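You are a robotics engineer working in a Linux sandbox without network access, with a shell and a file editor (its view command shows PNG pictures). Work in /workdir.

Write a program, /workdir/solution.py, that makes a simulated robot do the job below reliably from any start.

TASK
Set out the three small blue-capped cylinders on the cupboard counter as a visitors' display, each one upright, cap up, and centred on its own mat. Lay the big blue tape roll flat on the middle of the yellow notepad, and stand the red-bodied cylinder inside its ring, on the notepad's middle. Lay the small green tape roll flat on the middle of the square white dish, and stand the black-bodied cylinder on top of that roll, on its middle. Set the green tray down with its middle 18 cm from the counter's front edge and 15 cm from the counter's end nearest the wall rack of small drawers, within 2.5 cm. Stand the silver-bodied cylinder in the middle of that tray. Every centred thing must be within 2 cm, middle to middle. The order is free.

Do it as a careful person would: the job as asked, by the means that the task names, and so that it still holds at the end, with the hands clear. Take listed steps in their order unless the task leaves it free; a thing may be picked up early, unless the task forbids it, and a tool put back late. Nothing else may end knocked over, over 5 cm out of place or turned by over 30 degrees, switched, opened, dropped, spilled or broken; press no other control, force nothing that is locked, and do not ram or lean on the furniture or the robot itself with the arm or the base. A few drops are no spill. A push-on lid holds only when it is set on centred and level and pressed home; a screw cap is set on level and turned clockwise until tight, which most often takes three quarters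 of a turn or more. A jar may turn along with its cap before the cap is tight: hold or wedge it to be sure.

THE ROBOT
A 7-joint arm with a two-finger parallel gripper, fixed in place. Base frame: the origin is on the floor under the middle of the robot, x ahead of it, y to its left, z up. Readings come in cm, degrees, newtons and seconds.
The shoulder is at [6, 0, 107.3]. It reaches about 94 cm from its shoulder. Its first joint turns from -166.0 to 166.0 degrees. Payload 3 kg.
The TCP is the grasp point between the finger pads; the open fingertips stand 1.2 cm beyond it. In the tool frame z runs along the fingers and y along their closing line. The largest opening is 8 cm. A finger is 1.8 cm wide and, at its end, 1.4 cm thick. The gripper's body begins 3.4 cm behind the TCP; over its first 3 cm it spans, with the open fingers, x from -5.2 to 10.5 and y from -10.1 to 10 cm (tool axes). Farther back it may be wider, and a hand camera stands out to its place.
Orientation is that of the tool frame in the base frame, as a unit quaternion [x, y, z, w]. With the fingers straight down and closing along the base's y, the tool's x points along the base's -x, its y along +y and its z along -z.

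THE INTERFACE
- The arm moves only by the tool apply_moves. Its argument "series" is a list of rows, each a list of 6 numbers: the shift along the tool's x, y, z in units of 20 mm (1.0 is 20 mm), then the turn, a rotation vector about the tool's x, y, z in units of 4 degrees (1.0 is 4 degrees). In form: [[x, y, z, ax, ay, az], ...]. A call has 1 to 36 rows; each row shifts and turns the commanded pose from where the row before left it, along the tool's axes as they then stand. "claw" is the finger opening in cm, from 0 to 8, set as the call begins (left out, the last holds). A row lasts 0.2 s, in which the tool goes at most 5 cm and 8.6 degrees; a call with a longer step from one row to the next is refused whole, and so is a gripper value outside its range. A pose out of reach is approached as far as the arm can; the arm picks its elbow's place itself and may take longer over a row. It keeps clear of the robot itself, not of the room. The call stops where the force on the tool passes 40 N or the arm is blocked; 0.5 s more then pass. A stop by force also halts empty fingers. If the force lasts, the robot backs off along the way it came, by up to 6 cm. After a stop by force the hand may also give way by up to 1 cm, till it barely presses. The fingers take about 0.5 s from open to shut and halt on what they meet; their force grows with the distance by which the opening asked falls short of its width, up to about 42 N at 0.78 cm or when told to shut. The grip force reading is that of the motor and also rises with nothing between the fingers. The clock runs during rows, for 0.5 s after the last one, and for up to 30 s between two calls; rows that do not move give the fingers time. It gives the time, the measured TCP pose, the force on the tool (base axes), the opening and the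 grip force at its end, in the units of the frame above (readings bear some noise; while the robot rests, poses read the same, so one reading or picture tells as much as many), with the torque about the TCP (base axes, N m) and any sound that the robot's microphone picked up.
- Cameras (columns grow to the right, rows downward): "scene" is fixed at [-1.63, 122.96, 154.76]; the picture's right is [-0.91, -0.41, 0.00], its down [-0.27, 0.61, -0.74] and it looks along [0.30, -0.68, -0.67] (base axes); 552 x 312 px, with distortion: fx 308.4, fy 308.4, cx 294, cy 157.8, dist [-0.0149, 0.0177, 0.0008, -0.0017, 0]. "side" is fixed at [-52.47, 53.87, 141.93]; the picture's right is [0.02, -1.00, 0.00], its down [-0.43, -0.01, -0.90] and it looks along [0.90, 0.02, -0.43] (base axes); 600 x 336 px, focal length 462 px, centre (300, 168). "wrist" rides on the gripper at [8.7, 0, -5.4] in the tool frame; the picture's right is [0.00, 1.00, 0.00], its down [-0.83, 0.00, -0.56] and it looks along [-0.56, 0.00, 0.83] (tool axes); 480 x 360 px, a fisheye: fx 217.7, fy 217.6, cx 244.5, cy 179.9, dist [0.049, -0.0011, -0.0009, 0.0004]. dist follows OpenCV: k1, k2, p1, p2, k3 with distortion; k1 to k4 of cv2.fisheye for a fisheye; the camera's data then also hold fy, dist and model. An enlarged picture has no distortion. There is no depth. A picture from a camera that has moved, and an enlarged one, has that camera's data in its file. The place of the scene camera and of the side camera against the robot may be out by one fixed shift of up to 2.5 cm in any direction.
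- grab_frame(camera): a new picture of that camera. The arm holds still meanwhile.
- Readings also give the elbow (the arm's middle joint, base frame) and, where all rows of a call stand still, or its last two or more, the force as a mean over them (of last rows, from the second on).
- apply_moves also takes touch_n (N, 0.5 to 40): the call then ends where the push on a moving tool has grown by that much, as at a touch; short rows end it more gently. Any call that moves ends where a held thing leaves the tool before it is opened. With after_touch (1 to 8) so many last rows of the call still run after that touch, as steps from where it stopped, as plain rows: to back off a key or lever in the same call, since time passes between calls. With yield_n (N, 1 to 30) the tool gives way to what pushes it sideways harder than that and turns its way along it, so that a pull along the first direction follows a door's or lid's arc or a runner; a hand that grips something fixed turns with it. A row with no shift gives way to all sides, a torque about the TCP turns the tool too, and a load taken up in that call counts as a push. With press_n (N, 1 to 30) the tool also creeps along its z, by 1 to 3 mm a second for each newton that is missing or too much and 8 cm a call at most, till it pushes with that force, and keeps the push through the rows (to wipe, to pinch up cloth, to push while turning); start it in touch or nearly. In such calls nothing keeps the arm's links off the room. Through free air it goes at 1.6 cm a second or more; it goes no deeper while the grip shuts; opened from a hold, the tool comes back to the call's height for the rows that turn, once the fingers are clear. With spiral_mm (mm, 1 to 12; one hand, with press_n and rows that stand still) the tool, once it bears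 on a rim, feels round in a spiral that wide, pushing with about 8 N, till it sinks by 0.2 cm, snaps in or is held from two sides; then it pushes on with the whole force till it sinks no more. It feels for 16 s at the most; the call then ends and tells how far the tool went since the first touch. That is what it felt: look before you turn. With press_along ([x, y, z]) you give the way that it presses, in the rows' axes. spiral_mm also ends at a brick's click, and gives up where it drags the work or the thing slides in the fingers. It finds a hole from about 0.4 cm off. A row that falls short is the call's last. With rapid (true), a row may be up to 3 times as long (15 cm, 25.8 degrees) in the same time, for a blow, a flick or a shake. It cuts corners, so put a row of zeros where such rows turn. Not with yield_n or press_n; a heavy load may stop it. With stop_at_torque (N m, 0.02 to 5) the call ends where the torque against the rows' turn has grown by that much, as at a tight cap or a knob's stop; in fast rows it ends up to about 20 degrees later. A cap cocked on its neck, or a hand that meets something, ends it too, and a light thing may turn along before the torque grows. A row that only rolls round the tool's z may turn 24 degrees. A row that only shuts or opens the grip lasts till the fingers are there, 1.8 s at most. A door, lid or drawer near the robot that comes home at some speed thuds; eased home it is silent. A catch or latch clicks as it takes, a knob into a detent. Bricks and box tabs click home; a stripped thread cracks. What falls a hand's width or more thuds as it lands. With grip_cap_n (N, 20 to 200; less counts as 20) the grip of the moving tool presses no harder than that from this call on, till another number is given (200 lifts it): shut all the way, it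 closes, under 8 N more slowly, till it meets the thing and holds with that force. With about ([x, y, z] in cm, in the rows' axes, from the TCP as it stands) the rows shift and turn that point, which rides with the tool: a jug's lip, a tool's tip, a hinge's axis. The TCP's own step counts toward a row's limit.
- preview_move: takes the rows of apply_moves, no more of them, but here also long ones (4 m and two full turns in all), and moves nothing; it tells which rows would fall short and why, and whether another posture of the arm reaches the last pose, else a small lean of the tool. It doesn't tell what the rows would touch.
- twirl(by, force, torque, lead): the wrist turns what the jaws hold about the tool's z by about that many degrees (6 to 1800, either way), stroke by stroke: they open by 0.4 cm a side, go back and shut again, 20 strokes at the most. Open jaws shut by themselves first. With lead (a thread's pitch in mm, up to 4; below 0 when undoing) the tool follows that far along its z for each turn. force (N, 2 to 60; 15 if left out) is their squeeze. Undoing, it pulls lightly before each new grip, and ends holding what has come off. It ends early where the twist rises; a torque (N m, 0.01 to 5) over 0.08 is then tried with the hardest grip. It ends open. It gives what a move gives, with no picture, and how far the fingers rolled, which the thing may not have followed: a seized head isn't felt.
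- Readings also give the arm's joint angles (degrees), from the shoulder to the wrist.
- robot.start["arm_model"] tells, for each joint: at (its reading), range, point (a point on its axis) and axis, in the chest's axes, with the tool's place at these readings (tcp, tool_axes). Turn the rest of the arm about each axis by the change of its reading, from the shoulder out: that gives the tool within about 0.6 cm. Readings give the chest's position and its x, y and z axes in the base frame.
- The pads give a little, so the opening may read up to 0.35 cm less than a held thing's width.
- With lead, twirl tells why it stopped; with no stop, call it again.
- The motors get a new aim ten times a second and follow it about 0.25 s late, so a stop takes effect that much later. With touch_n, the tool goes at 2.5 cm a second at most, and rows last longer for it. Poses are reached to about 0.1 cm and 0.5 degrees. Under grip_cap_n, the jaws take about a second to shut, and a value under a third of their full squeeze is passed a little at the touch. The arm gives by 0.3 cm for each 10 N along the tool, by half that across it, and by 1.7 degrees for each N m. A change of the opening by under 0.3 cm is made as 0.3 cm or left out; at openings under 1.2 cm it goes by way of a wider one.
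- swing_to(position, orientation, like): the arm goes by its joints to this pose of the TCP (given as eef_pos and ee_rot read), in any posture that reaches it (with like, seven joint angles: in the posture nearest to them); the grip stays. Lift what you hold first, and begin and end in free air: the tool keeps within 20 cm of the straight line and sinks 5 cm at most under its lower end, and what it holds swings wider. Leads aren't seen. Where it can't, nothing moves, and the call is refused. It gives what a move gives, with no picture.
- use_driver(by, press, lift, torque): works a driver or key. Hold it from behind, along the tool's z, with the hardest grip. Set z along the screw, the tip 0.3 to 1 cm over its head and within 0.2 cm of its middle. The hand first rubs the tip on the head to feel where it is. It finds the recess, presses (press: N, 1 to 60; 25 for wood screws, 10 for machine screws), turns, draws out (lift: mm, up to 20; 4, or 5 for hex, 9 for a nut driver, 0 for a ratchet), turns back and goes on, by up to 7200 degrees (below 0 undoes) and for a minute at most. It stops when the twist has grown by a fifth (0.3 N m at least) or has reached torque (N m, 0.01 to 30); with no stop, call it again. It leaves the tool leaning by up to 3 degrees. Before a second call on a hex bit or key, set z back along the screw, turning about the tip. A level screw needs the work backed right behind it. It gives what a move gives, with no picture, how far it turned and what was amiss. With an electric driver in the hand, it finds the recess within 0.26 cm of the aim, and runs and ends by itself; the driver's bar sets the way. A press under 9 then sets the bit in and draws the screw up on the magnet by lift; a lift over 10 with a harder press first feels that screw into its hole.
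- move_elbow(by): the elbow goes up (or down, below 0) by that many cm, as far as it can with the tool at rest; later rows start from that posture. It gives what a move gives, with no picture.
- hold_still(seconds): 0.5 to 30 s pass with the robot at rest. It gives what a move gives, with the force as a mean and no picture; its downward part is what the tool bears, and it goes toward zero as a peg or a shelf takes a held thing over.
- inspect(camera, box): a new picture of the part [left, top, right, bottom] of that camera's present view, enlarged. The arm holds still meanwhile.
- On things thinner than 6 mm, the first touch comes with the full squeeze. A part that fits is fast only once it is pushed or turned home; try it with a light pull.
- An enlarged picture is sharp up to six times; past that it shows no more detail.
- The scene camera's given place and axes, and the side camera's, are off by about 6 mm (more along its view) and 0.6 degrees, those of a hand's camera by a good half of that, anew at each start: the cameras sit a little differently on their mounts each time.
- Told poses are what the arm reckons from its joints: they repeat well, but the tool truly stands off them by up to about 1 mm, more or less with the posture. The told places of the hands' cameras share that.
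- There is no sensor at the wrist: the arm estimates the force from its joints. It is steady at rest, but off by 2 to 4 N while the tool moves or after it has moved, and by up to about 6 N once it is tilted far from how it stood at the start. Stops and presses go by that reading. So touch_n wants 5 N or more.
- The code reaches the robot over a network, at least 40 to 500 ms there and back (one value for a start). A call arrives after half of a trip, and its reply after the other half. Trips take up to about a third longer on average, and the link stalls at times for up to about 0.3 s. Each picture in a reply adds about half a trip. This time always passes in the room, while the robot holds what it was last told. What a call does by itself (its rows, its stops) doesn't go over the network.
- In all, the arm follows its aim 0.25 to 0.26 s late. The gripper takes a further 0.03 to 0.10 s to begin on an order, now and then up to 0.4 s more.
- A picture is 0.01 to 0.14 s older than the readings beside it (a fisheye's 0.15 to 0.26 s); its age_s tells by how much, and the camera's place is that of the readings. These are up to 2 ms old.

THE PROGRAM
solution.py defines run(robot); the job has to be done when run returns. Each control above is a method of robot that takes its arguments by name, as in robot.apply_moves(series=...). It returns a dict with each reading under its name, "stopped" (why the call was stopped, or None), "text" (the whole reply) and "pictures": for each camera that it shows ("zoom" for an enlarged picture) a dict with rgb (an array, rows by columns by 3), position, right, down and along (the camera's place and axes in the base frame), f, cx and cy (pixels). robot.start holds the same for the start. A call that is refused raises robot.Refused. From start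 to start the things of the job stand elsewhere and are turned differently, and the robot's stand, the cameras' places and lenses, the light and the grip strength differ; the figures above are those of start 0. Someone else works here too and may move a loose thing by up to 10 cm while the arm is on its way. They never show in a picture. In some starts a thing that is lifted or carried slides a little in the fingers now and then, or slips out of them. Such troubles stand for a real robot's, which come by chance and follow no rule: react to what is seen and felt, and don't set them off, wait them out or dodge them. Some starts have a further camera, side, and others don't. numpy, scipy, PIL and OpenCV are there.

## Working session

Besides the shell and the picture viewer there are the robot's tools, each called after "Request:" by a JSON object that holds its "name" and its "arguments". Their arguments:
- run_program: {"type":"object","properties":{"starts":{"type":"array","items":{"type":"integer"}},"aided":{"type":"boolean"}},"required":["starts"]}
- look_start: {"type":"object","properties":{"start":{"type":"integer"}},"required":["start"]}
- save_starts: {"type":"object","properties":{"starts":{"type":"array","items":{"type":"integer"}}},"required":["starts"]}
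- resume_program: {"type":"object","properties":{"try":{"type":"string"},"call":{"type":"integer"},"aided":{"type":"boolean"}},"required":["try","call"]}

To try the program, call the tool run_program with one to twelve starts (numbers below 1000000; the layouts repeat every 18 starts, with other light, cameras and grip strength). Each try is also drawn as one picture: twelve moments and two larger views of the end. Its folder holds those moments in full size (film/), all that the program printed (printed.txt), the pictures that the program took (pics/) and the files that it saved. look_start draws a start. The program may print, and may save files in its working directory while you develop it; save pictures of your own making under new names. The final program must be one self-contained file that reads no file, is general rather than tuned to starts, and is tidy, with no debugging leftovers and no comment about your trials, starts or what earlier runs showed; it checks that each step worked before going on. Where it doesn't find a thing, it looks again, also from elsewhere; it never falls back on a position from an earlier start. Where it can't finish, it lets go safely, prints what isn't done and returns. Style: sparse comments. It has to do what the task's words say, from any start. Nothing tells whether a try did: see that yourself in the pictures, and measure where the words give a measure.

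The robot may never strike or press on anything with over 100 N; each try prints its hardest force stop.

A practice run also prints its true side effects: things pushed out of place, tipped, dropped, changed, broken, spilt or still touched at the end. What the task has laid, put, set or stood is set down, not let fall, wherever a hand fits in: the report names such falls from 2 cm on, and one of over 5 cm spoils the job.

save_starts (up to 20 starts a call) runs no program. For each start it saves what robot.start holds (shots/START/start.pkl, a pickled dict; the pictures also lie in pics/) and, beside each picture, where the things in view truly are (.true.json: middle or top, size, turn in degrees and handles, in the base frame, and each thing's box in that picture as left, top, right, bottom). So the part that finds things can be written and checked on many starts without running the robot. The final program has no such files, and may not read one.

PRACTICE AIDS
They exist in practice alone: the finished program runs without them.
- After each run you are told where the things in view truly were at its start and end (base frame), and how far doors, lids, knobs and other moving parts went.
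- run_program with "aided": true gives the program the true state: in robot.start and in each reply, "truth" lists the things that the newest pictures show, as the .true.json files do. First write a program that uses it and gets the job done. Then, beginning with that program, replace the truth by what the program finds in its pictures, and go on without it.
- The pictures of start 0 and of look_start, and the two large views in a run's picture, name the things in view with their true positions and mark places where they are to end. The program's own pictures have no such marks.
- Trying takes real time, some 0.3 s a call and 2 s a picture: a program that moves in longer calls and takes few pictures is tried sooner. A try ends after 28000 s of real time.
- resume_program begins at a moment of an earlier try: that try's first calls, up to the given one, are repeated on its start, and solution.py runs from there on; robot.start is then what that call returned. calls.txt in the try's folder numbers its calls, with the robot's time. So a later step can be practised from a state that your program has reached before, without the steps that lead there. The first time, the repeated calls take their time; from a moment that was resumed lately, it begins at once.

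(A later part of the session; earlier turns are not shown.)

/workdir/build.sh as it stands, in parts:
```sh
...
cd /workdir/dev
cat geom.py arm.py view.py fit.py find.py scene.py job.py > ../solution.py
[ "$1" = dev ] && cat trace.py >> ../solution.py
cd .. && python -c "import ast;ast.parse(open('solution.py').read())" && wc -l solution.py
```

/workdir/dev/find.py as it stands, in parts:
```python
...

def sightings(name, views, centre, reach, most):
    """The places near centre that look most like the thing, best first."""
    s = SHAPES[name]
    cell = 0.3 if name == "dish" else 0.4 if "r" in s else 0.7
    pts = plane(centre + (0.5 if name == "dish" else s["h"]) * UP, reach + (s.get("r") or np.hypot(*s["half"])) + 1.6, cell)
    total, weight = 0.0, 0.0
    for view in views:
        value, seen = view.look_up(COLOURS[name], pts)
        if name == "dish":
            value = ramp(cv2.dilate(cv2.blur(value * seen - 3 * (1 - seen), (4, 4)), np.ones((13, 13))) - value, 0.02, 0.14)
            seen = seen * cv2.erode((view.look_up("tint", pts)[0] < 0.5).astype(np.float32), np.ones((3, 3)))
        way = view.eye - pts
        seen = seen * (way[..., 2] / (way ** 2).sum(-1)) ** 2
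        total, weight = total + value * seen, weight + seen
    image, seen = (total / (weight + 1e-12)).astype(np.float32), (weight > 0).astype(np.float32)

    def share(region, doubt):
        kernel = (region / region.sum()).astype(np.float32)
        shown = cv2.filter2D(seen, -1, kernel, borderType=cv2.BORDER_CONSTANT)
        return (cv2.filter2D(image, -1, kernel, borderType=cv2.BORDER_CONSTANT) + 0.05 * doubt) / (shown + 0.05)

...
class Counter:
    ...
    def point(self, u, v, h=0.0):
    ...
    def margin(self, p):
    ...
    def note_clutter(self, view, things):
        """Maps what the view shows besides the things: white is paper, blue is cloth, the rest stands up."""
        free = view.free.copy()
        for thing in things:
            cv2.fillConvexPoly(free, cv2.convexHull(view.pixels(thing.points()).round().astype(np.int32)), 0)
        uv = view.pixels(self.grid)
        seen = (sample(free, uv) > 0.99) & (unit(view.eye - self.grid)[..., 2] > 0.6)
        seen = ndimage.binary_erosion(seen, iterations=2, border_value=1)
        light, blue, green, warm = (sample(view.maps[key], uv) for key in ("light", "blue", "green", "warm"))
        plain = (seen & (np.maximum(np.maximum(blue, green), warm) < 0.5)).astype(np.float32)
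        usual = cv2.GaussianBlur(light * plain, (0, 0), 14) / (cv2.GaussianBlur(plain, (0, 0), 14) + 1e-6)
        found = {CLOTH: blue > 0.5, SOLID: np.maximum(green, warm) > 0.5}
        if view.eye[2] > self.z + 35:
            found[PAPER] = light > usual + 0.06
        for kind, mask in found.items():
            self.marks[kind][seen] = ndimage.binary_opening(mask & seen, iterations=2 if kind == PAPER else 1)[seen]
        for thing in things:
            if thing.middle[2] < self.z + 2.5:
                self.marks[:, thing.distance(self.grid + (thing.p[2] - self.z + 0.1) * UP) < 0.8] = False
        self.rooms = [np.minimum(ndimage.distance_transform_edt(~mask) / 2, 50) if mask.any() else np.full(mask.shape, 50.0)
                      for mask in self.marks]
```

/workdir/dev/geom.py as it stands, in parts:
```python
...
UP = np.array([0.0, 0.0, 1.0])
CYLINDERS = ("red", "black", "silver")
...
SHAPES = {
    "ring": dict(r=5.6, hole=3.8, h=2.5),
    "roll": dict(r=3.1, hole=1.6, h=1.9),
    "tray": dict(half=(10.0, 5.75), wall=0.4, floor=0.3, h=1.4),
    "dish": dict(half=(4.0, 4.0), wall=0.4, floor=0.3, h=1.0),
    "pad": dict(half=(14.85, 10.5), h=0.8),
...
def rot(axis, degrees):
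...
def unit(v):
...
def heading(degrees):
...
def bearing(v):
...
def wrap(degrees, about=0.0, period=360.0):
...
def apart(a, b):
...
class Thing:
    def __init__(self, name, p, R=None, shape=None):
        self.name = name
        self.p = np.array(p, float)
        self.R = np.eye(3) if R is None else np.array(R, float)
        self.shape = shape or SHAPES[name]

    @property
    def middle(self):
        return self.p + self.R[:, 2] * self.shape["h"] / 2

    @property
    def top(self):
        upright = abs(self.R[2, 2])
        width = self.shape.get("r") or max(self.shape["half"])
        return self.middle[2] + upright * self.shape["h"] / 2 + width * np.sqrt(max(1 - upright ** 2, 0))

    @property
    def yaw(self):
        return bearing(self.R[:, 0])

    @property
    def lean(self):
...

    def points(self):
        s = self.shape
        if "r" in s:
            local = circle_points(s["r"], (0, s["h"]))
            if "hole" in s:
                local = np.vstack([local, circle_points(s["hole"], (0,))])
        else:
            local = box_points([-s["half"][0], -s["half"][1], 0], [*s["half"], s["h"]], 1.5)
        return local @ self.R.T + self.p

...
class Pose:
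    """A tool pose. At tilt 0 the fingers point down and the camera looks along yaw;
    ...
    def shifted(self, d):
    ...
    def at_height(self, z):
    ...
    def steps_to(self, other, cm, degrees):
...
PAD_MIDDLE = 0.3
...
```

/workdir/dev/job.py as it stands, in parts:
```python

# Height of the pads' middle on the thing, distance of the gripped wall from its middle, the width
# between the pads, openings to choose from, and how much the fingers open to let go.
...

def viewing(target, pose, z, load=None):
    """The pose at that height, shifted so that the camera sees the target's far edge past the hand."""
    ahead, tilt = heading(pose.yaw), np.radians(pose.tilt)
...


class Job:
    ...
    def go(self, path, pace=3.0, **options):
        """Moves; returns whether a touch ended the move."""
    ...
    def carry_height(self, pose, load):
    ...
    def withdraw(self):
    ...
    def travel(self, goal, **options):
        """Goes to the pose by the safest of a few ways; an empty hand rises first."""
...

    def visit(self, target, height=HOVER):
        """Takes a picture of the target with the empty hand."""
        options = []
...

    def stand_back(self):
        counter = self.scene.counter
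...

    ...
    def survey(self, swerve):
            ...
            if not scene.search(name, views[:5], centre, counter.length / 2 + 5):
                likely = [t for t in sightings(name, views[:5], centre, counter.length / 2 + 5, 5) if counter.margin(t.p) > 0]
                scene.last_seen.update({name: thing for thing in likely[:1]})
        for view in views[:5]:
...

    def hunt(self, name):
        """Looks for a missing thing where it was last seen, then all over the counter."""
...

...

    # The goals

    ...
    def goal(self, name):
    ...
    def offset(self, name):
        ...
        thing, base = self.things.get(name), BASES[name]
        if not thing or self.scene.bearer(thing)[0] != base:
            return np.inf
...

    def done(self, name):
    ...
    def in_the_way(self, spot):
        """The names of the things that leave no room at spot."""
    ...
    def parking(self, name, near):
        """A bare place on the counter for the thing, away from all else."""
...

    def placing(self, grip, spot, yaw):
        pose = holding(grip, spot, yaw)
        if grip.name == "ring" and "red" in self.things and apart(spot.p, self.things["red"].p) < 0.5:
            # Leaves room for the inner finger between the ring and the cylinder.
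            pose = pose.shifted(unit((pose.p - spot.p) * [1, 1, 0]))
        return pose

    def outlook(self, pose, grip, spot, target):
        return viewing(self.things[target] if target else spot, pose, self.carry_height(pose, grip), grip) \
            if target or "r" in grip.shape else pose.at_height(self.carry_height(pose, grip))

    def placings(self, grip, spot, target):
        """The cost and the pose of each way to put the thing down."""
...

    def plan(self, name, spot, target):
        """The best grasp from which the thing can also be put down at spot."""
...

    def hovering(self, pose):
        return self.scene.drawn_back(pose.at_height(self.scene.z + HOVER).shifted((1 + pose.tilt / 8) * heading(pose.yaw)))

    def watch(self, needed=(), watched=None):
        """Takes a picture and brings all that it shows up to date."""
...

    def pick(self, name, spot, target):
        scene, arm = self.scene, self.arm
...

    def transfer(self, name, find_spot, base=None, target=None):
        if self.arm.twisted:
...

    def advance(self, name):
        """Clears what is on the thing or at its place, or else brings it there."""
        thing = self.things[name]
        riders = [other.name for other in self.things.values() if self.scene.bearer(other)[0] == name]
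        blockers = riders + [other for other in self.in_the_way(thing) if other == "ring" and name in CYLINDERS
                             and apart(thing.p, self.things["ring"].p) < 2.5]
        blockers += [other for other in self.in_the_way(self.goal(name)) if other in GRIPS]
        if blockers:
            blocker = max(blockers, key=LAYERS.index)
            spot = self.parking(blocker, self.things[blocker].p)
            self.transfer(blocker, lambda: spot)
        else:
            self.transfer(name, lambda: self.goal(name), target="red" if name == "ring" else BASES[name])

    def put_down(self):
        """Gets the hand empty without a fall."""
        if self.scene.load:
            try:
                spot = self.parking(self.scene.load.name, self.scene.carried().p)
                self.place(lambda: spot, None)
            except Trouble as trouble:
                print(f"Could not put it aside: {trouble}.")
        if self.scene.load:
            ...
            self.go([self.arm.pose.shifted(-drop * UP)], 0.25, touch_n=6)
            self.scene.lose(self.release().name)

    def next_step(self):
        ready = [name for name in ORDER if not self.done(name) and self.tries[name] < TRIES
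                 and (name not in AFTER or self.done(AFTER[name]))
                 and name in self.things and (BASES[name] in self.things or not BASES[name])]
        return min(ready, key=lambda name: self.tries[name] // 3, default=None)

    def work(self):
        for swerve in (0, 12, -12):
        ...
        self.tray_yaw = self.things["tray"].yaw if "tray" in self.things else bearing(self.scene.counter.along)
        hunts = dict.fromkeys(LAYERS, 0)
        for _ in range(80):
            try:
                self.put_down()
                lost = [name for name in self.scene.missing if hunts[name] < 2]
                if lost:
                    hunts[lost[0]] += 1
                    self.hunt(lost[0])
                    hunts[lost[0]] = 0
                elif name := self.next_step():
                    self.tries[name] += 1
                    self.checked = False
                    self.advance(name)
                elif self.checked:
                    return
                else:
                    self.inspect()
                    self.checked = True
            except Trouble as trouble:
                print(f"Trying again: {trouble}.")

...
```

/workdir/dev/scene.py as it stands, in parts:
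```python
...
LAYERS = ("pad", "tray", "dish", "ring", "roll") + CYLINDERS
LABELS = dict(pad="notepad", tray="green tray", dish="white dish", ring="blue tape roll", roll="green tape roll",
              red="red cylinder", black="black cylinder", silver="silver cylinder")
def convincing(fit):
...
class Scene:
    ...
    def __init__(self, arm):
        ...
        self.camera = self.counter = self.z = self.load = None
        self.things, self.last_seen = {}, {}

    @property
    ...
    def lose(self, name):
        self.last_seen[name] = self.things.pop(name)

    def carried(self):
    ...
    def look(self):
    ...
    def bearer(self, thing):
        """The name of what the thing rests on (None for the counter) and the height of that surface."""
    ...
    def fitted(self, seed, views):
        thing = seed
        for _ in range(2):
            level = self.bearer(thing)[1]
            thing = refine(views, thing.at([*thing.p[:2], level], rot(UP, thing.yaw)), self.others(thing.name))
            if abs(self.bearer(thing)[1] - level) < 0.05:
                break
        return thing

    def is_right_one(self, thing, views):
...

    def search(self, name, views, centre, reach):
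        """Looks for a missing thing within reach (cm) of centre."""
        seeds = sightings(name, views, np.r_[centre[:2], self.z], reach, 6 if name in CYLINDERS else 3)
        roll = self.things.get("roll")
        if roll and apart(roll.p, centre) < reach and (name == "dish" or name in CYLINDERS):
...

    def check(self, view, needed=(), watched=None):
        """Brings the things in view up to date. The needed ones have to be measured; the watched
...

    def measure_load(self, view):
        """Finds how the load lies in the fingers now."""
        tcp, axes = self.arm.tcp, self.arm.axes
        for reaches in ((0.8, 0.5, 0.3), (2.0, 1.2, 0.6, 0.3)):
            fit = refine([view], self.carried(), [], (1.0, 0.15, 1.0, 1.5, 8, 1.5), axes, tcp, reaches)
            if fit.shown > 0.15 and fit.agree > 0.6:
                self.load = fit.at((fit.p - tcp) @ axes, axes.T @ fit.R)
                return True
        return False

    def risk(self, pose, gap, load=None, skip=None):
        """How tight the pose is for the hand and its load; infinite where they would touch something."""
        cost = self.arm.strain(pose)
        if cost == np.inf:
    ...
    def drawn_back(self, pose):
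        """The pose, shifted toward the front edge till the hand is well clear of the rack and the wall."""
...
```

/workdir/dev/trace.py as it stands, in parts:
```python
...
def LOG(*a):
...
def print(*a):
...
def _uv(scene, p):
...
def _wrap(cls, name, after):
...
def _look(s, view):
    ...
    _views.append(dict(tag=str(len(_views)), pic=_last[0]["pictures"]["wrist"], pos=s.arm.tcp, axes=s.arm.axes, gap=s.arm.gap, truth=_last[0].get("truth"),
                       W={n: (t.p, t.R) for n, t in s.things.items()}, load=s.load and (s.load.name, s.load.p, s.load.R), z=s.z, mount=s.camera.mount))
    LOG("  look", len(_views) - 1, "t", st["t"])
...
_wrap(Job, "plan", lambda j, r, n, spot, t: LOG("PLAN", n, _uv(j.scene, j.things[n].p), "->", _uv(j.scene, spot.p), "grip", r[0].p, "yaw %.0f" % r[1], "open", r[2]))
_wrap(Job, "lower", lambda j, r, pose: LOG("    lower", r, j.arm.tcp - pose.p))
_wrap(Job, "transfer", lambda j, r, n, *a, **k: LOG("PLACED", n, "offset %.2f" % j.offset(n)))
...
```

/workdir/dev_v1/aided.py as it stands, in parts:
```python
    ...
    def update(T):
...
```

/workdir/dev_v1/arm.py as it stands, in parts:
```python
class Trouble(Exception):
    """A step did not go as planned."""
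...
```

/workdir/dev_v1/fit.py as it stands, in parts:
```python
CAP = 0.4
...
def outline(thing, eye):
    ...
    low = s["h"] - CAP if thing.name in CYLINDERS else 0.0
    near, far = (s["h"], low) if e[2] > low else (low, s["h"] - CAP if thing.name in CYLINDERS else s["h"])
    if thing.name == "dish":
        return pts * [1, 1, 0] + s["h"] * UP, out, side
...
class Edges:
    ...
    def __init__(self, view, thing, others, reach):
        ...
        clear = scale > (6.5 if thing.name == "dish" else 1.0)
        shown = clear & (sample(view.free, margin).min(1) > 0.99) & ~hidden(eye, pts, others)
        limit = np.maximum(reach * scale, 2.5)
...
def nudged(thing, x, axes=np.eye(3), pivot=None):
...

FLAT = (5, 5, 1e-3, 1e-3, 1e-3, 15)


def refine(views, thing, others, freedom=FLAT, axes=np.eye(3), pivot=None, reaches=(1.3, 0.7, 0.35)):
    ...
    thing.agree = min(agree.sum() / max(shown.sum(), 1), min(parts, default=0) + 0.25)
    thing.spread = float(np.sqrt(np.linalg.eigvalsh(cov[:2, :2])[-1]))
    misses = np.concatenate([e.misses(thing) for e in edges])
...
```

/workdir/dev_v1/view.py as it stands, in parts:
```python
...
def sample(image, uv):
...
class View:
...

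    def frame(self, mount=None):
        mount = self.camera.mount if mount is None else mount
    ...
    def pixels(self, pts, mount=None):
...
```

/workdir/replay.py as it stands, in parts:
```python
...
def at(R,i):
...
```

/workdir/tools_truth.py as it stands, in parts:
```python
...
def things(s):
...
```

View /workdir/pics/a.png

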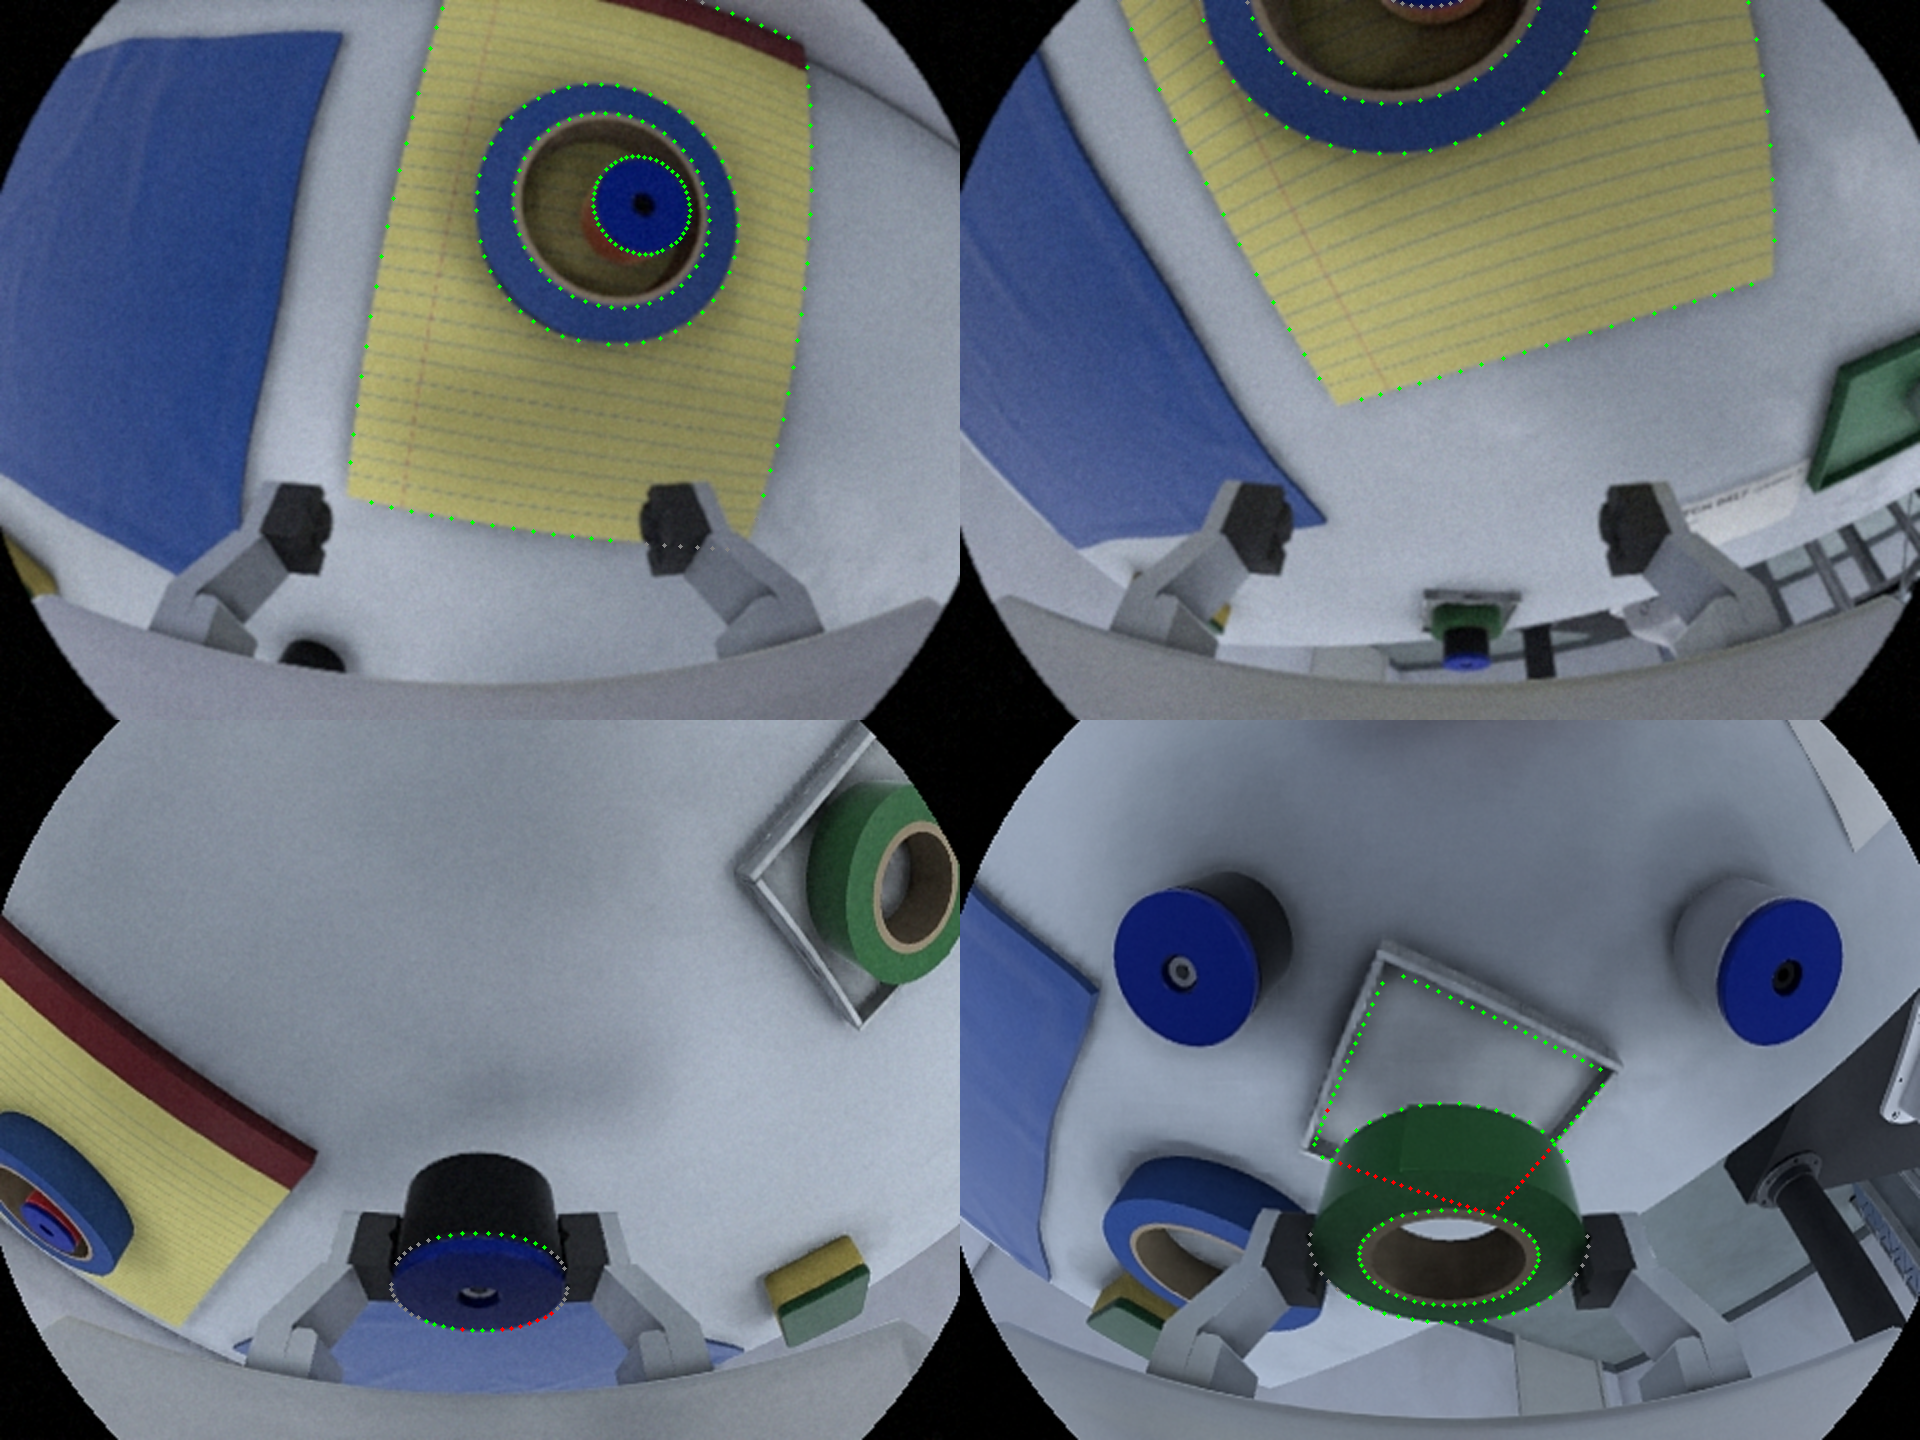

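```bash
cd /workdir/dev; python - <<'E'
def sub(f,a,b,n=1):
    s=open(f).read(); assert s.count(a)>=1,(f,a); open(f,'w').write(s.replace(a,b) if n==0 else s.replace(a,b,n))
def between(f,a,b,new):
    s=open(f).read(); i=s.index(a); j=s.index(b,i); open(f,'w').write(s[:i]+new+s[j:])
# geom
sub('geom.py','''    @property
    def middle(self):
        return self.p + self.R[:, 2] * self.shape["h"] / 2
''','''    @property
    def axis(self):
        return self.R[:, 2]

    @property
    def middle(self):
        return self.p + self.axis * self.shape["h"] / 2
''')
sub('geom.py','''    def points(self):''','''    def level(self, z):
        return self.at([*self.middle[:2], z], rot(UP, self.yaw))

    def points(self):''')
# fit
sub('fit.py','''    near, far = (s["h"], low) if e[2] > low else (low, s["h"] - CAP if thing.name in CYLINDERS else s["h"])
''','''    near, far = (s["h"], low) if e[2] > low else (low, s["h"])
''')
sub('fit.py','''        shown = clear &''','''        if thing.name in CYLINDERS:
            clear &= unit(eye - thing.p - thing.shape["h"] * thing.axis) @ thing.axis > 0.2
        shown = clear &''')
sub('fit.py','''    thing.spread =''','''    thing.support = 2 * agree.sum() - shown.sum()
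    thing.spread =''')
# find
sub('find.py','''def sightings(name, views, centre, reach, most):
    """The places near centre that look most like the thing, best first."""
''','''def sightings(name, views, centre, reach, most, known=()):
    """The places near centre that look most like the thing, best first; known things are passed over."""
''')
sub('find.py','''        way = view.eye - pts
        seen = seen * (way[..., 2]''','''        alike = [thing for thing in known if HUES[thing.name] == HUES[name] and thing.name != "tray"]
        if alike:
            seen = seen * (sample(view.past(alike), view.pixels(pts)) > 0.99)
        way = view.eye - pts
        seen = seen * (way[..., 2]''')
between('find.py','''        free = view.free.copy()
        for thing in things:
            cv2.fillConvexPoly''','''        seen = ndimage.binary_erosion(seen''','''        uv = view.pixels(self.grid)
        seen = (sample(view.past(things), uv) > 0.99) & (unit(view.eye - self.grid)[..., 2] > 0.6)
''')
sub('view.py','''    def frame(self''','''    def past(self, things):
        """The pixels that neither the hand nor these things take up."""
        free = self.free.copy()
        for thing in things:
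            cv2.fillConvexPoly(free, cv2.convexHull(self.pixels(thing.points()).round().astype(np.int32)), 0)
        return free

    def frame(self''')
sub('find.py','''        alike = [thing for thing in known if HUES[thing.name] == HUES[name] and thing.name != "tray"]
''','''        alike = [thing for thing in known if name in CYLINDERS + ("ring",) and thing.name in CYLINDERS]
''')
# scene
sub('scene.py','''        self.things, self.last_seen = {}, {}
''','''        self.things, self.last_seen, self.askew = {}, {}, set()
''')
sub('scene.py','''        self.last_seen[name] = self.things.pop(name)
''','''        self.last_seen[name] = self.take(name)

    def take(self, name):
        self.askew.discard(name)
        return self.things.pop(name)
''')
sub('scene.py','''        thing = seed
        for _ in range(2):
            level = self.bearer(thing)[1]
            thing = refine(views, thing.at([*thing.p[:2], level], rot(UP, thing.yaw)), self.others(thing.name))
''','''        thing = seed
        if thing.name in self.askew:
            return refine(views, thing, self.others(thing.name), (1, 1, 0.1, 1, 1, 2), reaches=(0.6, 0.35))
        for _ in range(2):
            level = self.bearer(thing)[1]
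            thing = refine(views, thing.level(level), self.others(thing.name))
''')
sub('scene.py','''        seeds = sightings(name, views, np.r_[centre[:2], self.z], reach, 6 if name in CYLINDERS else 3)
''','''        seeds = self.sightings(name, views, centre, reach, 5 if name in CYLINDERS else 3)
''')
sub('scene.py','''    def search(self''','''    def sightings(self, name, views, centre, reach, most):
        seeds = sightings(name, views, np.r_[centre[:2], self.z], reach, most, self.others(name))
        return [seed for seed in seeds if not self.counter or self.counter.margin(seed.p) > -2]

    def search(self''')
sub('scene.py','''    def check(self''','''    def search_askew(self, name, views, centre, reach):
        """Looks for a missing thing that leans on something or lies on its side."""
        others, fits, seeds = self.others(name), [], []
        for view in views:
            seeds += [seed for seed in self.sightings(name, [view], centre, reach, 2)
                      if all(apart(seed.p, other.p) > 1.5 for other in seeds)]
        for seed in seeds:
            for lean in (20, 50, 90) if name in CYLINDERS else (15,):
                for way in range(0, 360, 30 if lean > 20 else 60):
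                    guess = seed.at(seed.p, rot(heading(way), lean) @ seed.R)
                    shift = -guess.shape["h"] * guess.axis
                    shift[2] = self.bearer(seed)[1] - guess.points()[:, 2].min()
                    fits.append(refine(views, guess.at(guess.p + shift), others, LOOSE, reaches=(1.8, 1.0)))
        fits = sorted(fits, key=lambda fit: -fit.support)[:6]
        for thing in sorted((refine(views, fit, others, LOOSE) for fit in fits), key=lambda fit: fit.misfit - fit.support / 20):
            if convincing(thing) and -0.4 < thing.points()[:, 2].min() - self.z < 4.5 and self.is_right_one(thing, views):
                self.things[name] = thing
                self.askew.add(name)
                return True
        return False

    def check(self''')
sub('fit.py','''FLAT = (5, 5, 1e-3, 1e-3, 1e-3, 15)
''','''# How far a fit may shift (cm) and turn (degrees) a thing.
FLAT = (5, 5, 1e-3, 1e-3, 1e-3, 15)
LOOSE = (3, 3, 1.5, 15, 15, 15)
''')
between('scene.py','''    def measure_load''','''    def risk''','''    def measure_load(self, view):
        """Finds how the load lies in the fingers now: it may have slid, and sag if held by its wall."""
        tcp, axes, load = self.arm.tcp, self.arm.axes, self.carried()
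        side = np.sign(self.load.p[1]) if abs(self.load.p[1]) > 2 else 0
        for slide, sag in ((0, 0), (0.7, 0), (0.7, 6), (0.7, 12), (0.7, 20))[:5 if side else 2]:
            guess = nudged(load.at(load.p - slide * UP), np.array([0, 0, 0, side * sag, 0, 0]), axes, tcp + axes[:, 2])
            fit = refine([view], guess, [], (0.7, 0.15, 0.7, 1.5 + sag / 3, 8, 1.5), axes, tcp, (1.0, 0.5, 0.3))
            if fit.shown > 0.15 and fit.agree > 0.6:
                self.load = fit.at((fit.p - tcp) @ axes, axes.T @ fit.R)
                return True
        return False

''')
# job
between('job.py','# Height of the pads','def viewing','''# Heights of the pads' middle on the thing, distance of the gripped wall from its middle, the width
# between the pads, openings to choose from, and how much the fingers open to let go.
GRIPS = {
    "roll": dict(heights=(1.8, 2.1), wall=0.0, width=6.2, openings=(8.0, 7.2), release=1.0),
    "ring": dict(heights=(1.85, 2.4), wall=4.7, width=1.8, openings=(4.0, 2.5), release=0.5),
    "tray": dict(heights=(1.4,), wall=5.55, width=0.4, openings=(3.0, 1.6), release=1.6)}
GRIPS.update({name: dict(heights=(1.85, 2.5), wall=0.0, width=4.0, openings=(6.5, 5.0), release=1.4) for name in CYLINDERS})

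ORDER = ("roll", "tray", "silver", "red", "ring", "black")
BASES = dict(roll="dish", tray=None, silver="tray", red="pad", ring="pad", black="roll")
AFTER = dict(silver="tray", ring="red", black="roll")
TRAY_SPOT = (18.0, 15.0)
CARRY, HOVER, HIGH = 4.4, 11.0, 24.0
ROLLS = np.arange(-90.0, 196, 15)
TILTS = (0.0, 15.0, 24.0, 30.0, 35.0, 40.0)
TRIES = 7


def holding(grip, thing, yaw):
    """The pose, near that yaw, in which the thing lies in the hand as grip."""
    if "half" in grip.shape:
        yaw = wrap(thing.yaw - np.degrees(np.arctan2(grip.R[1, 0], -grip.R[0, 0])), yaw, 180)
    tilt = np.degrees(np.arctan2(grip.axis[0], -grip.axis[2]) + np.arctan2(thing.axis @ heading(yaw), thing.axis[2]))
    R = Pose(UP, yaw, tilt).R
    return Pose(thing.middle - R @ grip.middle + grip.middle[1] * (R[:, 1] @ thing.axis) * UP, yaw, tilt)


def grips(name, tilt):
    """The ways in which the thing can lie in a hand that is tilted so against it, in the tool frame,
    each with its cost."""
    g, R = GRIPS[name], Pose(UP, 0, tilt).R
    height = g["heights"][0]
    if name in CYLINDERS:
        height = height + abs(tilt) / 120 if abs(tilt) <= 40 else SHAPES[name]["h"] / 2
    return [(abs(tilt) / 15 + 6 * rise, Thing(name, np.array([0, side, -height]) @ R + [0, 0, PAD_MIDDLE + rise], R.T))
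            for rise in np.subtract(g["heights"], g["heights"][0]) for side in {-g["wall"], g["wall"]}]


''')
between('job.py','    def visit(','    def stand_back','''    def visit(self, target, height=HOVER, rolls=ROLLS):
        """Takes a picture of the target with the empty hand."""
        options = []
        for tilt in (0.0, 25.0, -15.0):
            for yaw in self.arm.azimuth(target.p) + rolls:
                ideal = viewing(target, Pose(target.p, yaw, tilt), self.scene.z + height)
                pose = self.scene.drawn_back(ideal)
                options.append((self.scene.risk(pose, 8) + apart(pose.p, ideal.p) / 4 + abs(tilt) / 40
                                + abs(yaw - self.arm.pose.yaw) / 200, pose))
        cost, pose = min(options, key=lambda option: option[0])
        if cost == np.inf:
            raise Trouble("a place that had to be looked at is out of reach")
        self.travel(pose, claw=8)
        return self.scene.look()

''')
between('job.py','    def hunt(','    # The goals','''    def examine(self, spot, reach):
        """Looks at the spot from all sides for a thing that may not be lying level."""
        scene, name, views = self.scene, spot.name, []
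        rolls = np.array([-80.0, 10.0, 100.0, 190.0])
        for roll in rolls[::1 if self.arm.pose.yaw - self.arm.azimuth(spot.p) < 55 else -1]:
            try:
                views.append(self.visit(spot, HOVER, roll + np.array([-15, 0, 15])))
            except Trouble:
                continue
        return bool(views) and (scene.search(name, views, spot.p, reach) or scene.search_askew(name, views, spot.p, reach))

    def hunt(self, name, rolls):
        """Looks for a missing thing where it was last seen, then all over the counter."""
        scene, counter = self.scene, self.scene.counter
        spots = [Thing(name, counter.point(u, v * counter.length)) for u in (14, 36) for v in (0.2, 0.5, 0.75)]
        if name in scene.last_seen:
            last = scene.last_seen[name].level(scene.z)
            scene.check(self.visit(last, HOVER + 3))
            if name in self.things or self.examine(last, 12):
                return
            spots.sort(key=lambda spot: apart(spot.p, last.p))
        tried = []
        for spot in spots:
            view = self.visit(spot, HIGH, rolls)
            scene.check(view)
            if name in self.things or scene.search(name, [view], spot.p, 30):
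                return
            for seed in scene.sightings(name, [view], spot.p, 25, 2):
                if all(apart(seed.p, other.p) > 4 for other in tried):
                    tried.append(seed)
                    if scene.search(name, [self.visit(seed)], seed.p, 8) or self.examine(seed, 6):
                        return
        raise Trouble(f"the {LABELS[name]} was not found")

    def inspect(self):
        for group in (("dish", "roll", "black"), ("pad",), ("ring", "red"), ("tray", "silver")):
            if group[0] in self.things:
                self.scene.check(self.visit(self.things[group[0]]), group)

''')
between('job.py','    def placing(','    def outlook','''    def placing(self, grip, spot, yaw):
        """The pose in which the load comes to touch at spot, as level as the hand can hold it."""
        level = holding(grip, spot, yaw)
        pose = Pose(UP, level.yaw, np.clip(level.tilt, -22, 41))
        pose.p = spot.middle - pose.R @ grip.middle
        pose.p[2] = spot.p[2] - (grip.points() @ pose.R.T)[:, 2].min()
        if grip.name == "ring" and "red" in self.things and apart(spot.p, self.things["red"].p) < 0.5:
            # Leaves room for the inner finger between the ring and the cylinder.
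            pose = pose.shifted(unit((pose.p - spot.p) * [1, 1, 0]))
        return pose

''')
between('job.py','    def plan(','    def hovering','''    def grasp_yaws(self, thing):
        """The hand's headings at which the pads meet the thing squarely."""
        azimuth = self.arm.azimuth(thing.p)
        if "half" in thing.shape:
            return azimuth + np.array([-45.0, 135.0])
        yaws = np.r_[azimuth + ROLLS, wrap(bearing(thing.axis) + np.array([0, 180]), azimuth + 50)]
        return [yaw for yaw in yaws if abs(thing.axis @ heading(yaw + 90)) < 0.1]

    def plan(self, name, spot, target):
        """The best grasp from which the thing can also be put down at spot."""
        scene, thing, best = self.scene, self.things[name], (np.inf,)
        tilts = TILTS + ((-10.0, -20.0) if name in scene.askew else ()) + ((55.0, 65.0, -35.0, -48.0) if thing.lean > 35 else ())
        for extra, grip in sorted((option for tilt in tilts for option in grips(name, tilt)), key=lambda option: option[0]):
            ends = self.placings(grip, spot, target) if extra < best[0] else []
            for yaw in self.grasp_yaws(thing) if ends else ():
                pose = holding(grip, thing, yaw)
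                rest = (extra + scene.risk(self.hovering(pose), 8) / 2 + abs(pose.yaw - self.arm.pose.yaw) / 400
                        + min(cost + abs(end.yaw - pose.yaw) / 200 for cost, end in ends))
                for penalty, opening in enumerate(GRIPS[name]["openings"] if rest < best[0] else ()):
                    cost = rest + 1.5 * penalty + scene.risk(pose, opening, skip=name)
                    if cost < best[0]:
                        best = (cost, grip, pose.yaw, opening)
        if best[0] == np.inf:
            raise Trouble(f"the hand has no room to move the {LABELS[name]}")
        return best[1:]

''')
between('job.py','    def pick(','    def transfer','''    def approach(self, name, spot, target, choosy):
        """Brings the open fingers over the thing, looking twice on the way. Returns the grip, its pose
        and the opening, or None if the pictures call for another plan."""
        scene = self.scene
        grip, yaw, opening = self.plan(name, spot, target)
        pose = holding(grip, self.things[name], yaw)
        bearable = scene.risk(pose, opening, skip=name) + (3 if choosy else 100)
        self.travel(self.hovering(pose), claw=8)
        for height in (max(self.things[name].top + 3.3 - pose.p[2], 3.5), None):
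            self.watch(*(([], name) if name in scene.askew else ([name],)))
            expected, pose = pose, holding(grip, self.things[name], yaw)
            if expected.steps_to(pose, 2.0, 15) > 1 or scene.risk(pose, opening, skip=name) > bearable:
                return None
            if height:
                self.go([pose.shifted(height * UP)], claw=opening)
        if apart(expected.p, pose.p) > 0.3:
            self.go([pose.at_height(self.arm.tcp[2])], 1.0)
        return grip, pose, opening

    def pick(self, name, spot, target):
        scene, arm = self.scene, self.arm
        for choosy in (True, True, False, False):
            if approached := self.approach(name, spot, target, choosy):
                break
        else:
            raise Trouble(f"the {LABELS[name]} or something beside it keeps moving")
        grip, pose, opening = approached
        if self.go([pose], 0.8, touch_n=8) and arm.tcp[2] > pose.p[2] + 0.3:
            scene.lose(name)
            self.withdraw()
            raise Trouble(f"the fingers met something on the way down to the {LABELS[name]}")
        arm.grip(0)
        if not max(GRIPS[name]["width"] - 0.7, 0.07) < arm.gap < GRIPS[name]["width"] + 0.4:
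            scene.lose(name)
            arm.grip(opening)
            self.withdraw()
            raise Trouble(f"the fingers did not close on the {LABELS[name]}")
        thing = scene.take(name)
        shift = ((thing.middle - arm.tcp) @ arm.axes - grip.middle) * [1, 0, 1]
        scene.load = grip.at(grip.p + (shift if not GRIPS[name]["wall"] or thing.lean < 3 else 0))
        self.go([pose.at_height(max(self.carry_height(pose, scene.load), pose.p[2] + 1.5))], 1.5)
        self.watch()

    def place(self, find_spot, target):
        """Carries the load to its spot, which may change with each look, and sets it down."""
        scene, arm, name = self.scene, self.arm, self.scene.load.name
        needed, slack = [target] if target else [], 0.4 if target else 1.2
        for _ in range(5):
            spot = find_spot()
            ways = [(cost + abs(pose.yaw - arm.pose.yaw) / 200, pose) for cost, pose in self.placings(scene.load, spot, target)]
            cost, pose = min(ways, key=lambda way: way[0], default=(np.inf, None))
            if cost == np.inf or self.in_the_way(spot):
                raise Trouble(f"there is no room to set the {LABELS[name]} down")
            self.travel(self.outlook(pose, scene.load, spot, target))
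            self.watch(needed)
            if apart(find_spot().p, spot.p) > 2.5:
                continue
            spot = find_spot()
            pose = self.placing(scene.load, spot, pose.yaw)
            above = pose.at_height(max(self.carry_height(pose, scene.load), pose.p[2] + 1.2))
            self.go([arm.pose.at_height(above.p[2]), above], 1.5)
            self.watch(watched=target)
            if apart(find_spot().p, spot.p) > 0.4 or self.in_the_way(spot):
                continue
            pose = self.placing(scene.load, spot, pose.yaw)
            if self.lower(pose) and arm.tcp[2] < pose.p[2] + slack:
                return self.release(spot.p[2])
            slack += 0.4
            self.go([above], 1.0)
        raise Trouble(f"the {LABELS[name]} would not go down at its place")

    def lower(self, pose):
        """Lowers the load; returns whether it touched. A load that sags may swing level on the way."""
        load = self.scene.load
        if self.arm.pose.steps_to(pose.at_height(self.arm.pose.p[2]), 0.15, 1.0) > 1:
            self.go([pose.at_height(self.arm.pose.p[2])], 1.0)
        depth = 1.0 + min(np.ptp((load.points() @ pose.R.T)[:, 2]) - load.shape["h"], 3.0)
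        return self.go([pose.shifted(0.6 * UP)], 0.8, touch_n=7) or self.go([pose.shifted(-depth * UP)], 0.15, touch_n=6)

    def release(self, z):
        thing = self.scene.carried().level(z)
        self.arm.grip(self.arm.gap + GRIPS[thing.name]["release"])
        self.things[thing.name], self.scene.load = thing, None
        self.withdraw()
        return thing

''')
between('job.py','    def advance(','    def put_down','''    def advance(self, name):
        """Clears what is on the thing or at its place, lays it level, or else brings it there."""
        scene, thing = self.scene, self.things[name]
        blockers = [other.name for other in self.things.values() if scene.bearer(other)[0] == name]
        if name in CYLINDERS and "ring" in self.things and apart(thing.p, self.things["ring"].p) < 2.5:
            blockers.append("ring")
        if name in scene.askew:
            blockers.append(name)
        else:
            blockers += [other for other in self.in_the_way(self.goal(name)) if other in GRIPS]
        if blockers:
            blocker = max(blockers, key=lambda other: self.things[other].top + 5 * (other == "ring"))
            spot = self.parking(blocker, self.things[blocker].p)
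            self.transfer(blocker, lambda: spot)
        elif name == "tray":
            spot = self.goal(name)
            self.transfer(name, lambda: spot)
        else:
            self.transfer(name, lambda: self.goal(name), "red" if name == "ring" else BASES[name])

''')
sub('job.py','def transfer(self, name, find_spot, base=None, target=None):','def transfer(self, name, find_spot, target=None):')
sub('job.py','self.scene.lose(self.release().name)','self.scene.lose(self.release(self.scene.z).name)')
sub('job.py','''        if not thing or self.scene.bearer(thing)[0] != base:''','''        if not thing or name in self.scene.askew or self.scene.bearer(thing)[0] != base:''')
between('job.py','    def next_step(','    def work','''    def next_step(self):
        ready = [name for name in ORDER if name in self.things and self.tries[name] < TRIES and not self.done(name)
                 and (name in self.scene.askew or (name not in AFTER or self.done(AFTER[name]))
                      and (BASES[name] in self.things or not BASES[name]))]
        return min(ready, key=lambda name: (self.tries[name] // 3, name not in self.scene.askew), default=None)

''')
between('job.py','''        hunts = dict.fromkeys(LAYERS, 0)''','''            except Trouble as trouble:
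                print(f"Trying again''','''        hunts = dict.fromkeys(LAYERS, 0)
        for _ in range(80):
            try:
                self.put_down()
                step = self.next_step()
                lost = [name for name in self.scene.missing if hunts[name] < (1 if step else 3)]
                if lost:
                    hunts[lost[0]] += 1
                    self.hunt(lost[0], ROLLS[4:10] if hunts[lost[0]] % 2 else ROLLS[15:])
                    hunts[lost[0]] = 0
                elif step:
                    self.tries[step] += 1
                    self.checked = False
                    self.advance(step)
                elif self.checked:
                    return
                else:
                    self.inspect()
                    self.checked = True
''')
sub('job.py','''                likely = [t for t in sightings(name, views[:5], centre, counter.length / 2 + 5, 5) if counter.margin(t.p) > 0]
''','''                likely = scene.sightings(name, views[:5], centre, counter.length / 2 + 5, 5)
''')
sub('trace.py','''_wrap(Job, "lower"''','''_wrap(Scene, "search_askew", lambda s, r, n, *a: LOG("    ASKEW", n, r, *((_uv(s, s.things[n].middle), s.things[n].middle, "axis", s.things[n].axis, "lean %.0f" % s.things[n].lean) if r else ())))
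_wrap(Job, "lower"''')
sub('trace.py','z=s.z, mount','z=s.z, askew=set(s.askew), mount')
E
cd ..; python t_plan.py | cut -c1-230 | head -5; cat > t_b.py <<'E'
from replay import *
R=load('runs/011_start105')
for i in (17,18,19,20):
    S,view=at(R,i);print(S.measure_load(view),S.load.p,S.load.axis)
E
python t_b.py
```

```text
0 pad [47. 41.] roll y-26>-26 t0 o8 c0.4/1.8 | tray y90>90 t0 o3 c1.0/1.0 | silver y95>92 t0 o6 c0.3/0.4 | red y195>190 t34 o6 c0.6/0.9 | ring y220>190 t30 o4 c1.0/2.0 | black y86>78 t0 o6 c0.3/0.3 0.8s
1 pad [47. 41.] roll y-23>-19 t0 o8 c0.4/1.8 | tray y90>90 t0 o3 c1.0/1.0 | silver y89>96 t0 o6 c0.3/0.4 | red y202>194 t34 o6 c0.6/1.0 | ring y231>194 t30 o4 c1.0/1.7 | black y122>115 t0 o6 c0.3/0.3 0.8s
2 pad [45. 44.] roll y-18>-11 t0 o8 c0.4/1.8 | tray y90>90 t0 o3 c1.0/1.0 | silver y92>95 t0 o6 c0.3/0.4 | red y204>197 t30 o6 c0.6/0.9 | ring y215>197 t15 o4 c0.7/1.8 | black y65>63 t0 o6 c0.3/0.3 0.9s
3 pad [45. 44.] roll y0>-1 t0 o8 c0.4/1.8 | tray y90>89 t0 o3 c1.0/1.0 | silver y93>100 t0 o6 c0.3/0.4 | red y193>190 t23 o6 c0.6/1.2 | ring y204>190 t15 o4 c0.7/1.3 | black y55>43 t0 o6 c0.3/0.3 0.9s
4 pad [46. 42.] roll y0>-5 t0 o8 c0.4/1.8 | tray y90>89 t0 o3 c1.0/1.0 | silver y85>91 t0 o6 c0.3/0.4 | red y198>192 t30 o6 c0.6/1.0 | ring y226>192 t23 o4 c0.9/1.6 | black y59>54 t0 o6 c0.3/0.3 0.9s
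True [ 0.02 -5.56  1.87] [ 0. -0. -1.]
True [-0.   -5.48  2.85] [ 0.   -0.08 -1.  ]
True [ 0.01 -5.49  2.87] [ 0.   -0.08 -1.  ]
True [ 0.09 -5.49  3.07] [ 0.01 -0.01 -1.  ]
```

```bash
cd /workdir/dev; python - <<'E'
def sub(f,a,b,n=1):
    s=open(f).read(); assert s.count(a)>=1,(f,a); open(f,'w').write(s.replace(a,b) if n==0 else s.replace(a,b,n))
def between(f,a,b,new):
    s=open(f).read(); i=s.index(a); j=s.index(b,i); open(f,'w').write(s[:i]+new+s[j:])
between('scene.py','''        for slide, sag in''','''    def risk''','''        fits = []
        for slide, sag in ((0, 0), (0.65, 0), (0.65, 6), (0.65, 12), (0.65, 20))[:5 if side else 2]:
            guess = nudged(load.at(load.p - slide * UP), np.array([0, 0, 0, side * sag, 0, 0]), axes, tcp + axes[:, 2])
            freedom = (0.5, 0.15, 0.2, 1.5 + sag / 2, 8, 1.5) if side else (0.7, 0.15, 0.7, 1.5, 8, 1.5)
            fit = refine([view], guess, [], freedom, axes, tcp + axes[:, 2], (1.0, 0.5, 0.3))
            if fit.shown > 0.15 and fit.agree > 0.6:
                fits.append((fit.misfit - fit.agree + apart3(fit.p, guess.p), fit))
                if fit.agree > 0.85 and apart3(fit.p, load.p) < 0.3:
                    break
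        if fits:
            fit = min(fits, key=lambda option: option[0])[1]
            self.load = fit.at((fit.p - tcp) @ axes, axes.T @ fit.R)
        return bool(fits)

'''.replace('apart3(fit.p, guess.p)','np.linalg.norm(fit.p - guess.p) / 2').replace('apart3(fit.p, load.p)','np.linalg.norm(fit.p - load.p)'))
sub('job.py','depth = 1.0 + min(','depth = 1.5 + min(')
E
cat > drops.py <<'E'


_rng = np.random.default_rng(int(_time.time()))
_dropped = {}
_lower = Job.lower
def _drop(job, pose):
    scene, arm = job.scene, job.arm
    name = scene.load.name
    c = scene.counter
    home = arm.tcp + arm.axes @ scene.load.middle
    base = job.things.get(BASES[name])
    if _dropped.get(name, 0) >= DROPS.get(name, 0) or (base is not None and apart(home, base.p) > 2):
        return _lower(job, pose)
    _dropped[name] = _dropped.get(name, 0) + 1
    r = _rng.uniform
    if name in ("roll", "black"): d = r(1.5, 4.5) * heading(bearing(c.inward) + r(-50, 50))
    elif name == "silver": d = r(4.3, 7.0) * c.inward * _rng.choice([-1, 1])
    elif name == "red": d = -r(14, 16.3) * c.inward
    elif name == "ring": d = -r(2.5, 7) * heading(bearing(c.inward) + r(-40, 40))
    else: d = r(18, 21) * c.inward + r(7, 12) * c.along
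    job.go([arm.pose.shifted(d)], 1.5)
    LOG("DROP", name, _uv(scene, scene.carried().p))
    scene.last_seen[name], scene.load = scene.carried(), None
    arm.grip(8 if name != "ring" else 4)
    raise Trouble("test drop of " + name)
Job.lower = _drop
DROPS = dict(roll=1, black=2, silver=2, red=1, ring=1, tray=0)
def _truth(s, r, n, *a):
    for t in (_last[0].get("truth") or []):
        if t["name"] in ("masking tape", "insulating tape", "finished goods tray", "cylinder cap") or "bore" in t["name"]:
            if "centre" in t and n in s.last_seen and apart(t["centre"], s.last_seen[n].p) < 12:
                LOG("      truth", {k: v for k, v in t.items() if k not in ("box", "boxes", "size")})
_wrap(Scene, "search_askew", _truth)
E
cd ..; cat > build.sh <<'E'
#!/bin/sh
cd /workdir/dev
cat geom.py arm.py view.py fit.py find.py scene.py job.py > ../solution.py
[ -n "$1" ] && cat trace.py >> ../solution.py
[ -n "$1" -a "$1" != dev ] && cat $1.py >> ../solution.py
cd .. && python -c "import ast;ast.parse(open('solution.py').read())" && wc -l solution.py
E
python t_b.py; ./build.sh drops; python -m pyflakes solution.py 2>&1 | head
```

```text
True [ 0.   -5.55  1.83] [ 0.   -0.01 -1.  ]
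True [ 0.01 -5.49  2.89] [ 0.   -0.07 -1.  ]
True [ 0.02 -5.49  2.9 ] [ 0.   -0.07 -1.  ]
True [ 0.02 -5.48  2.83] [ 0.01 -0.06 -1.  ]
1615 solution.py
python3.13: No module named pyflakes
```

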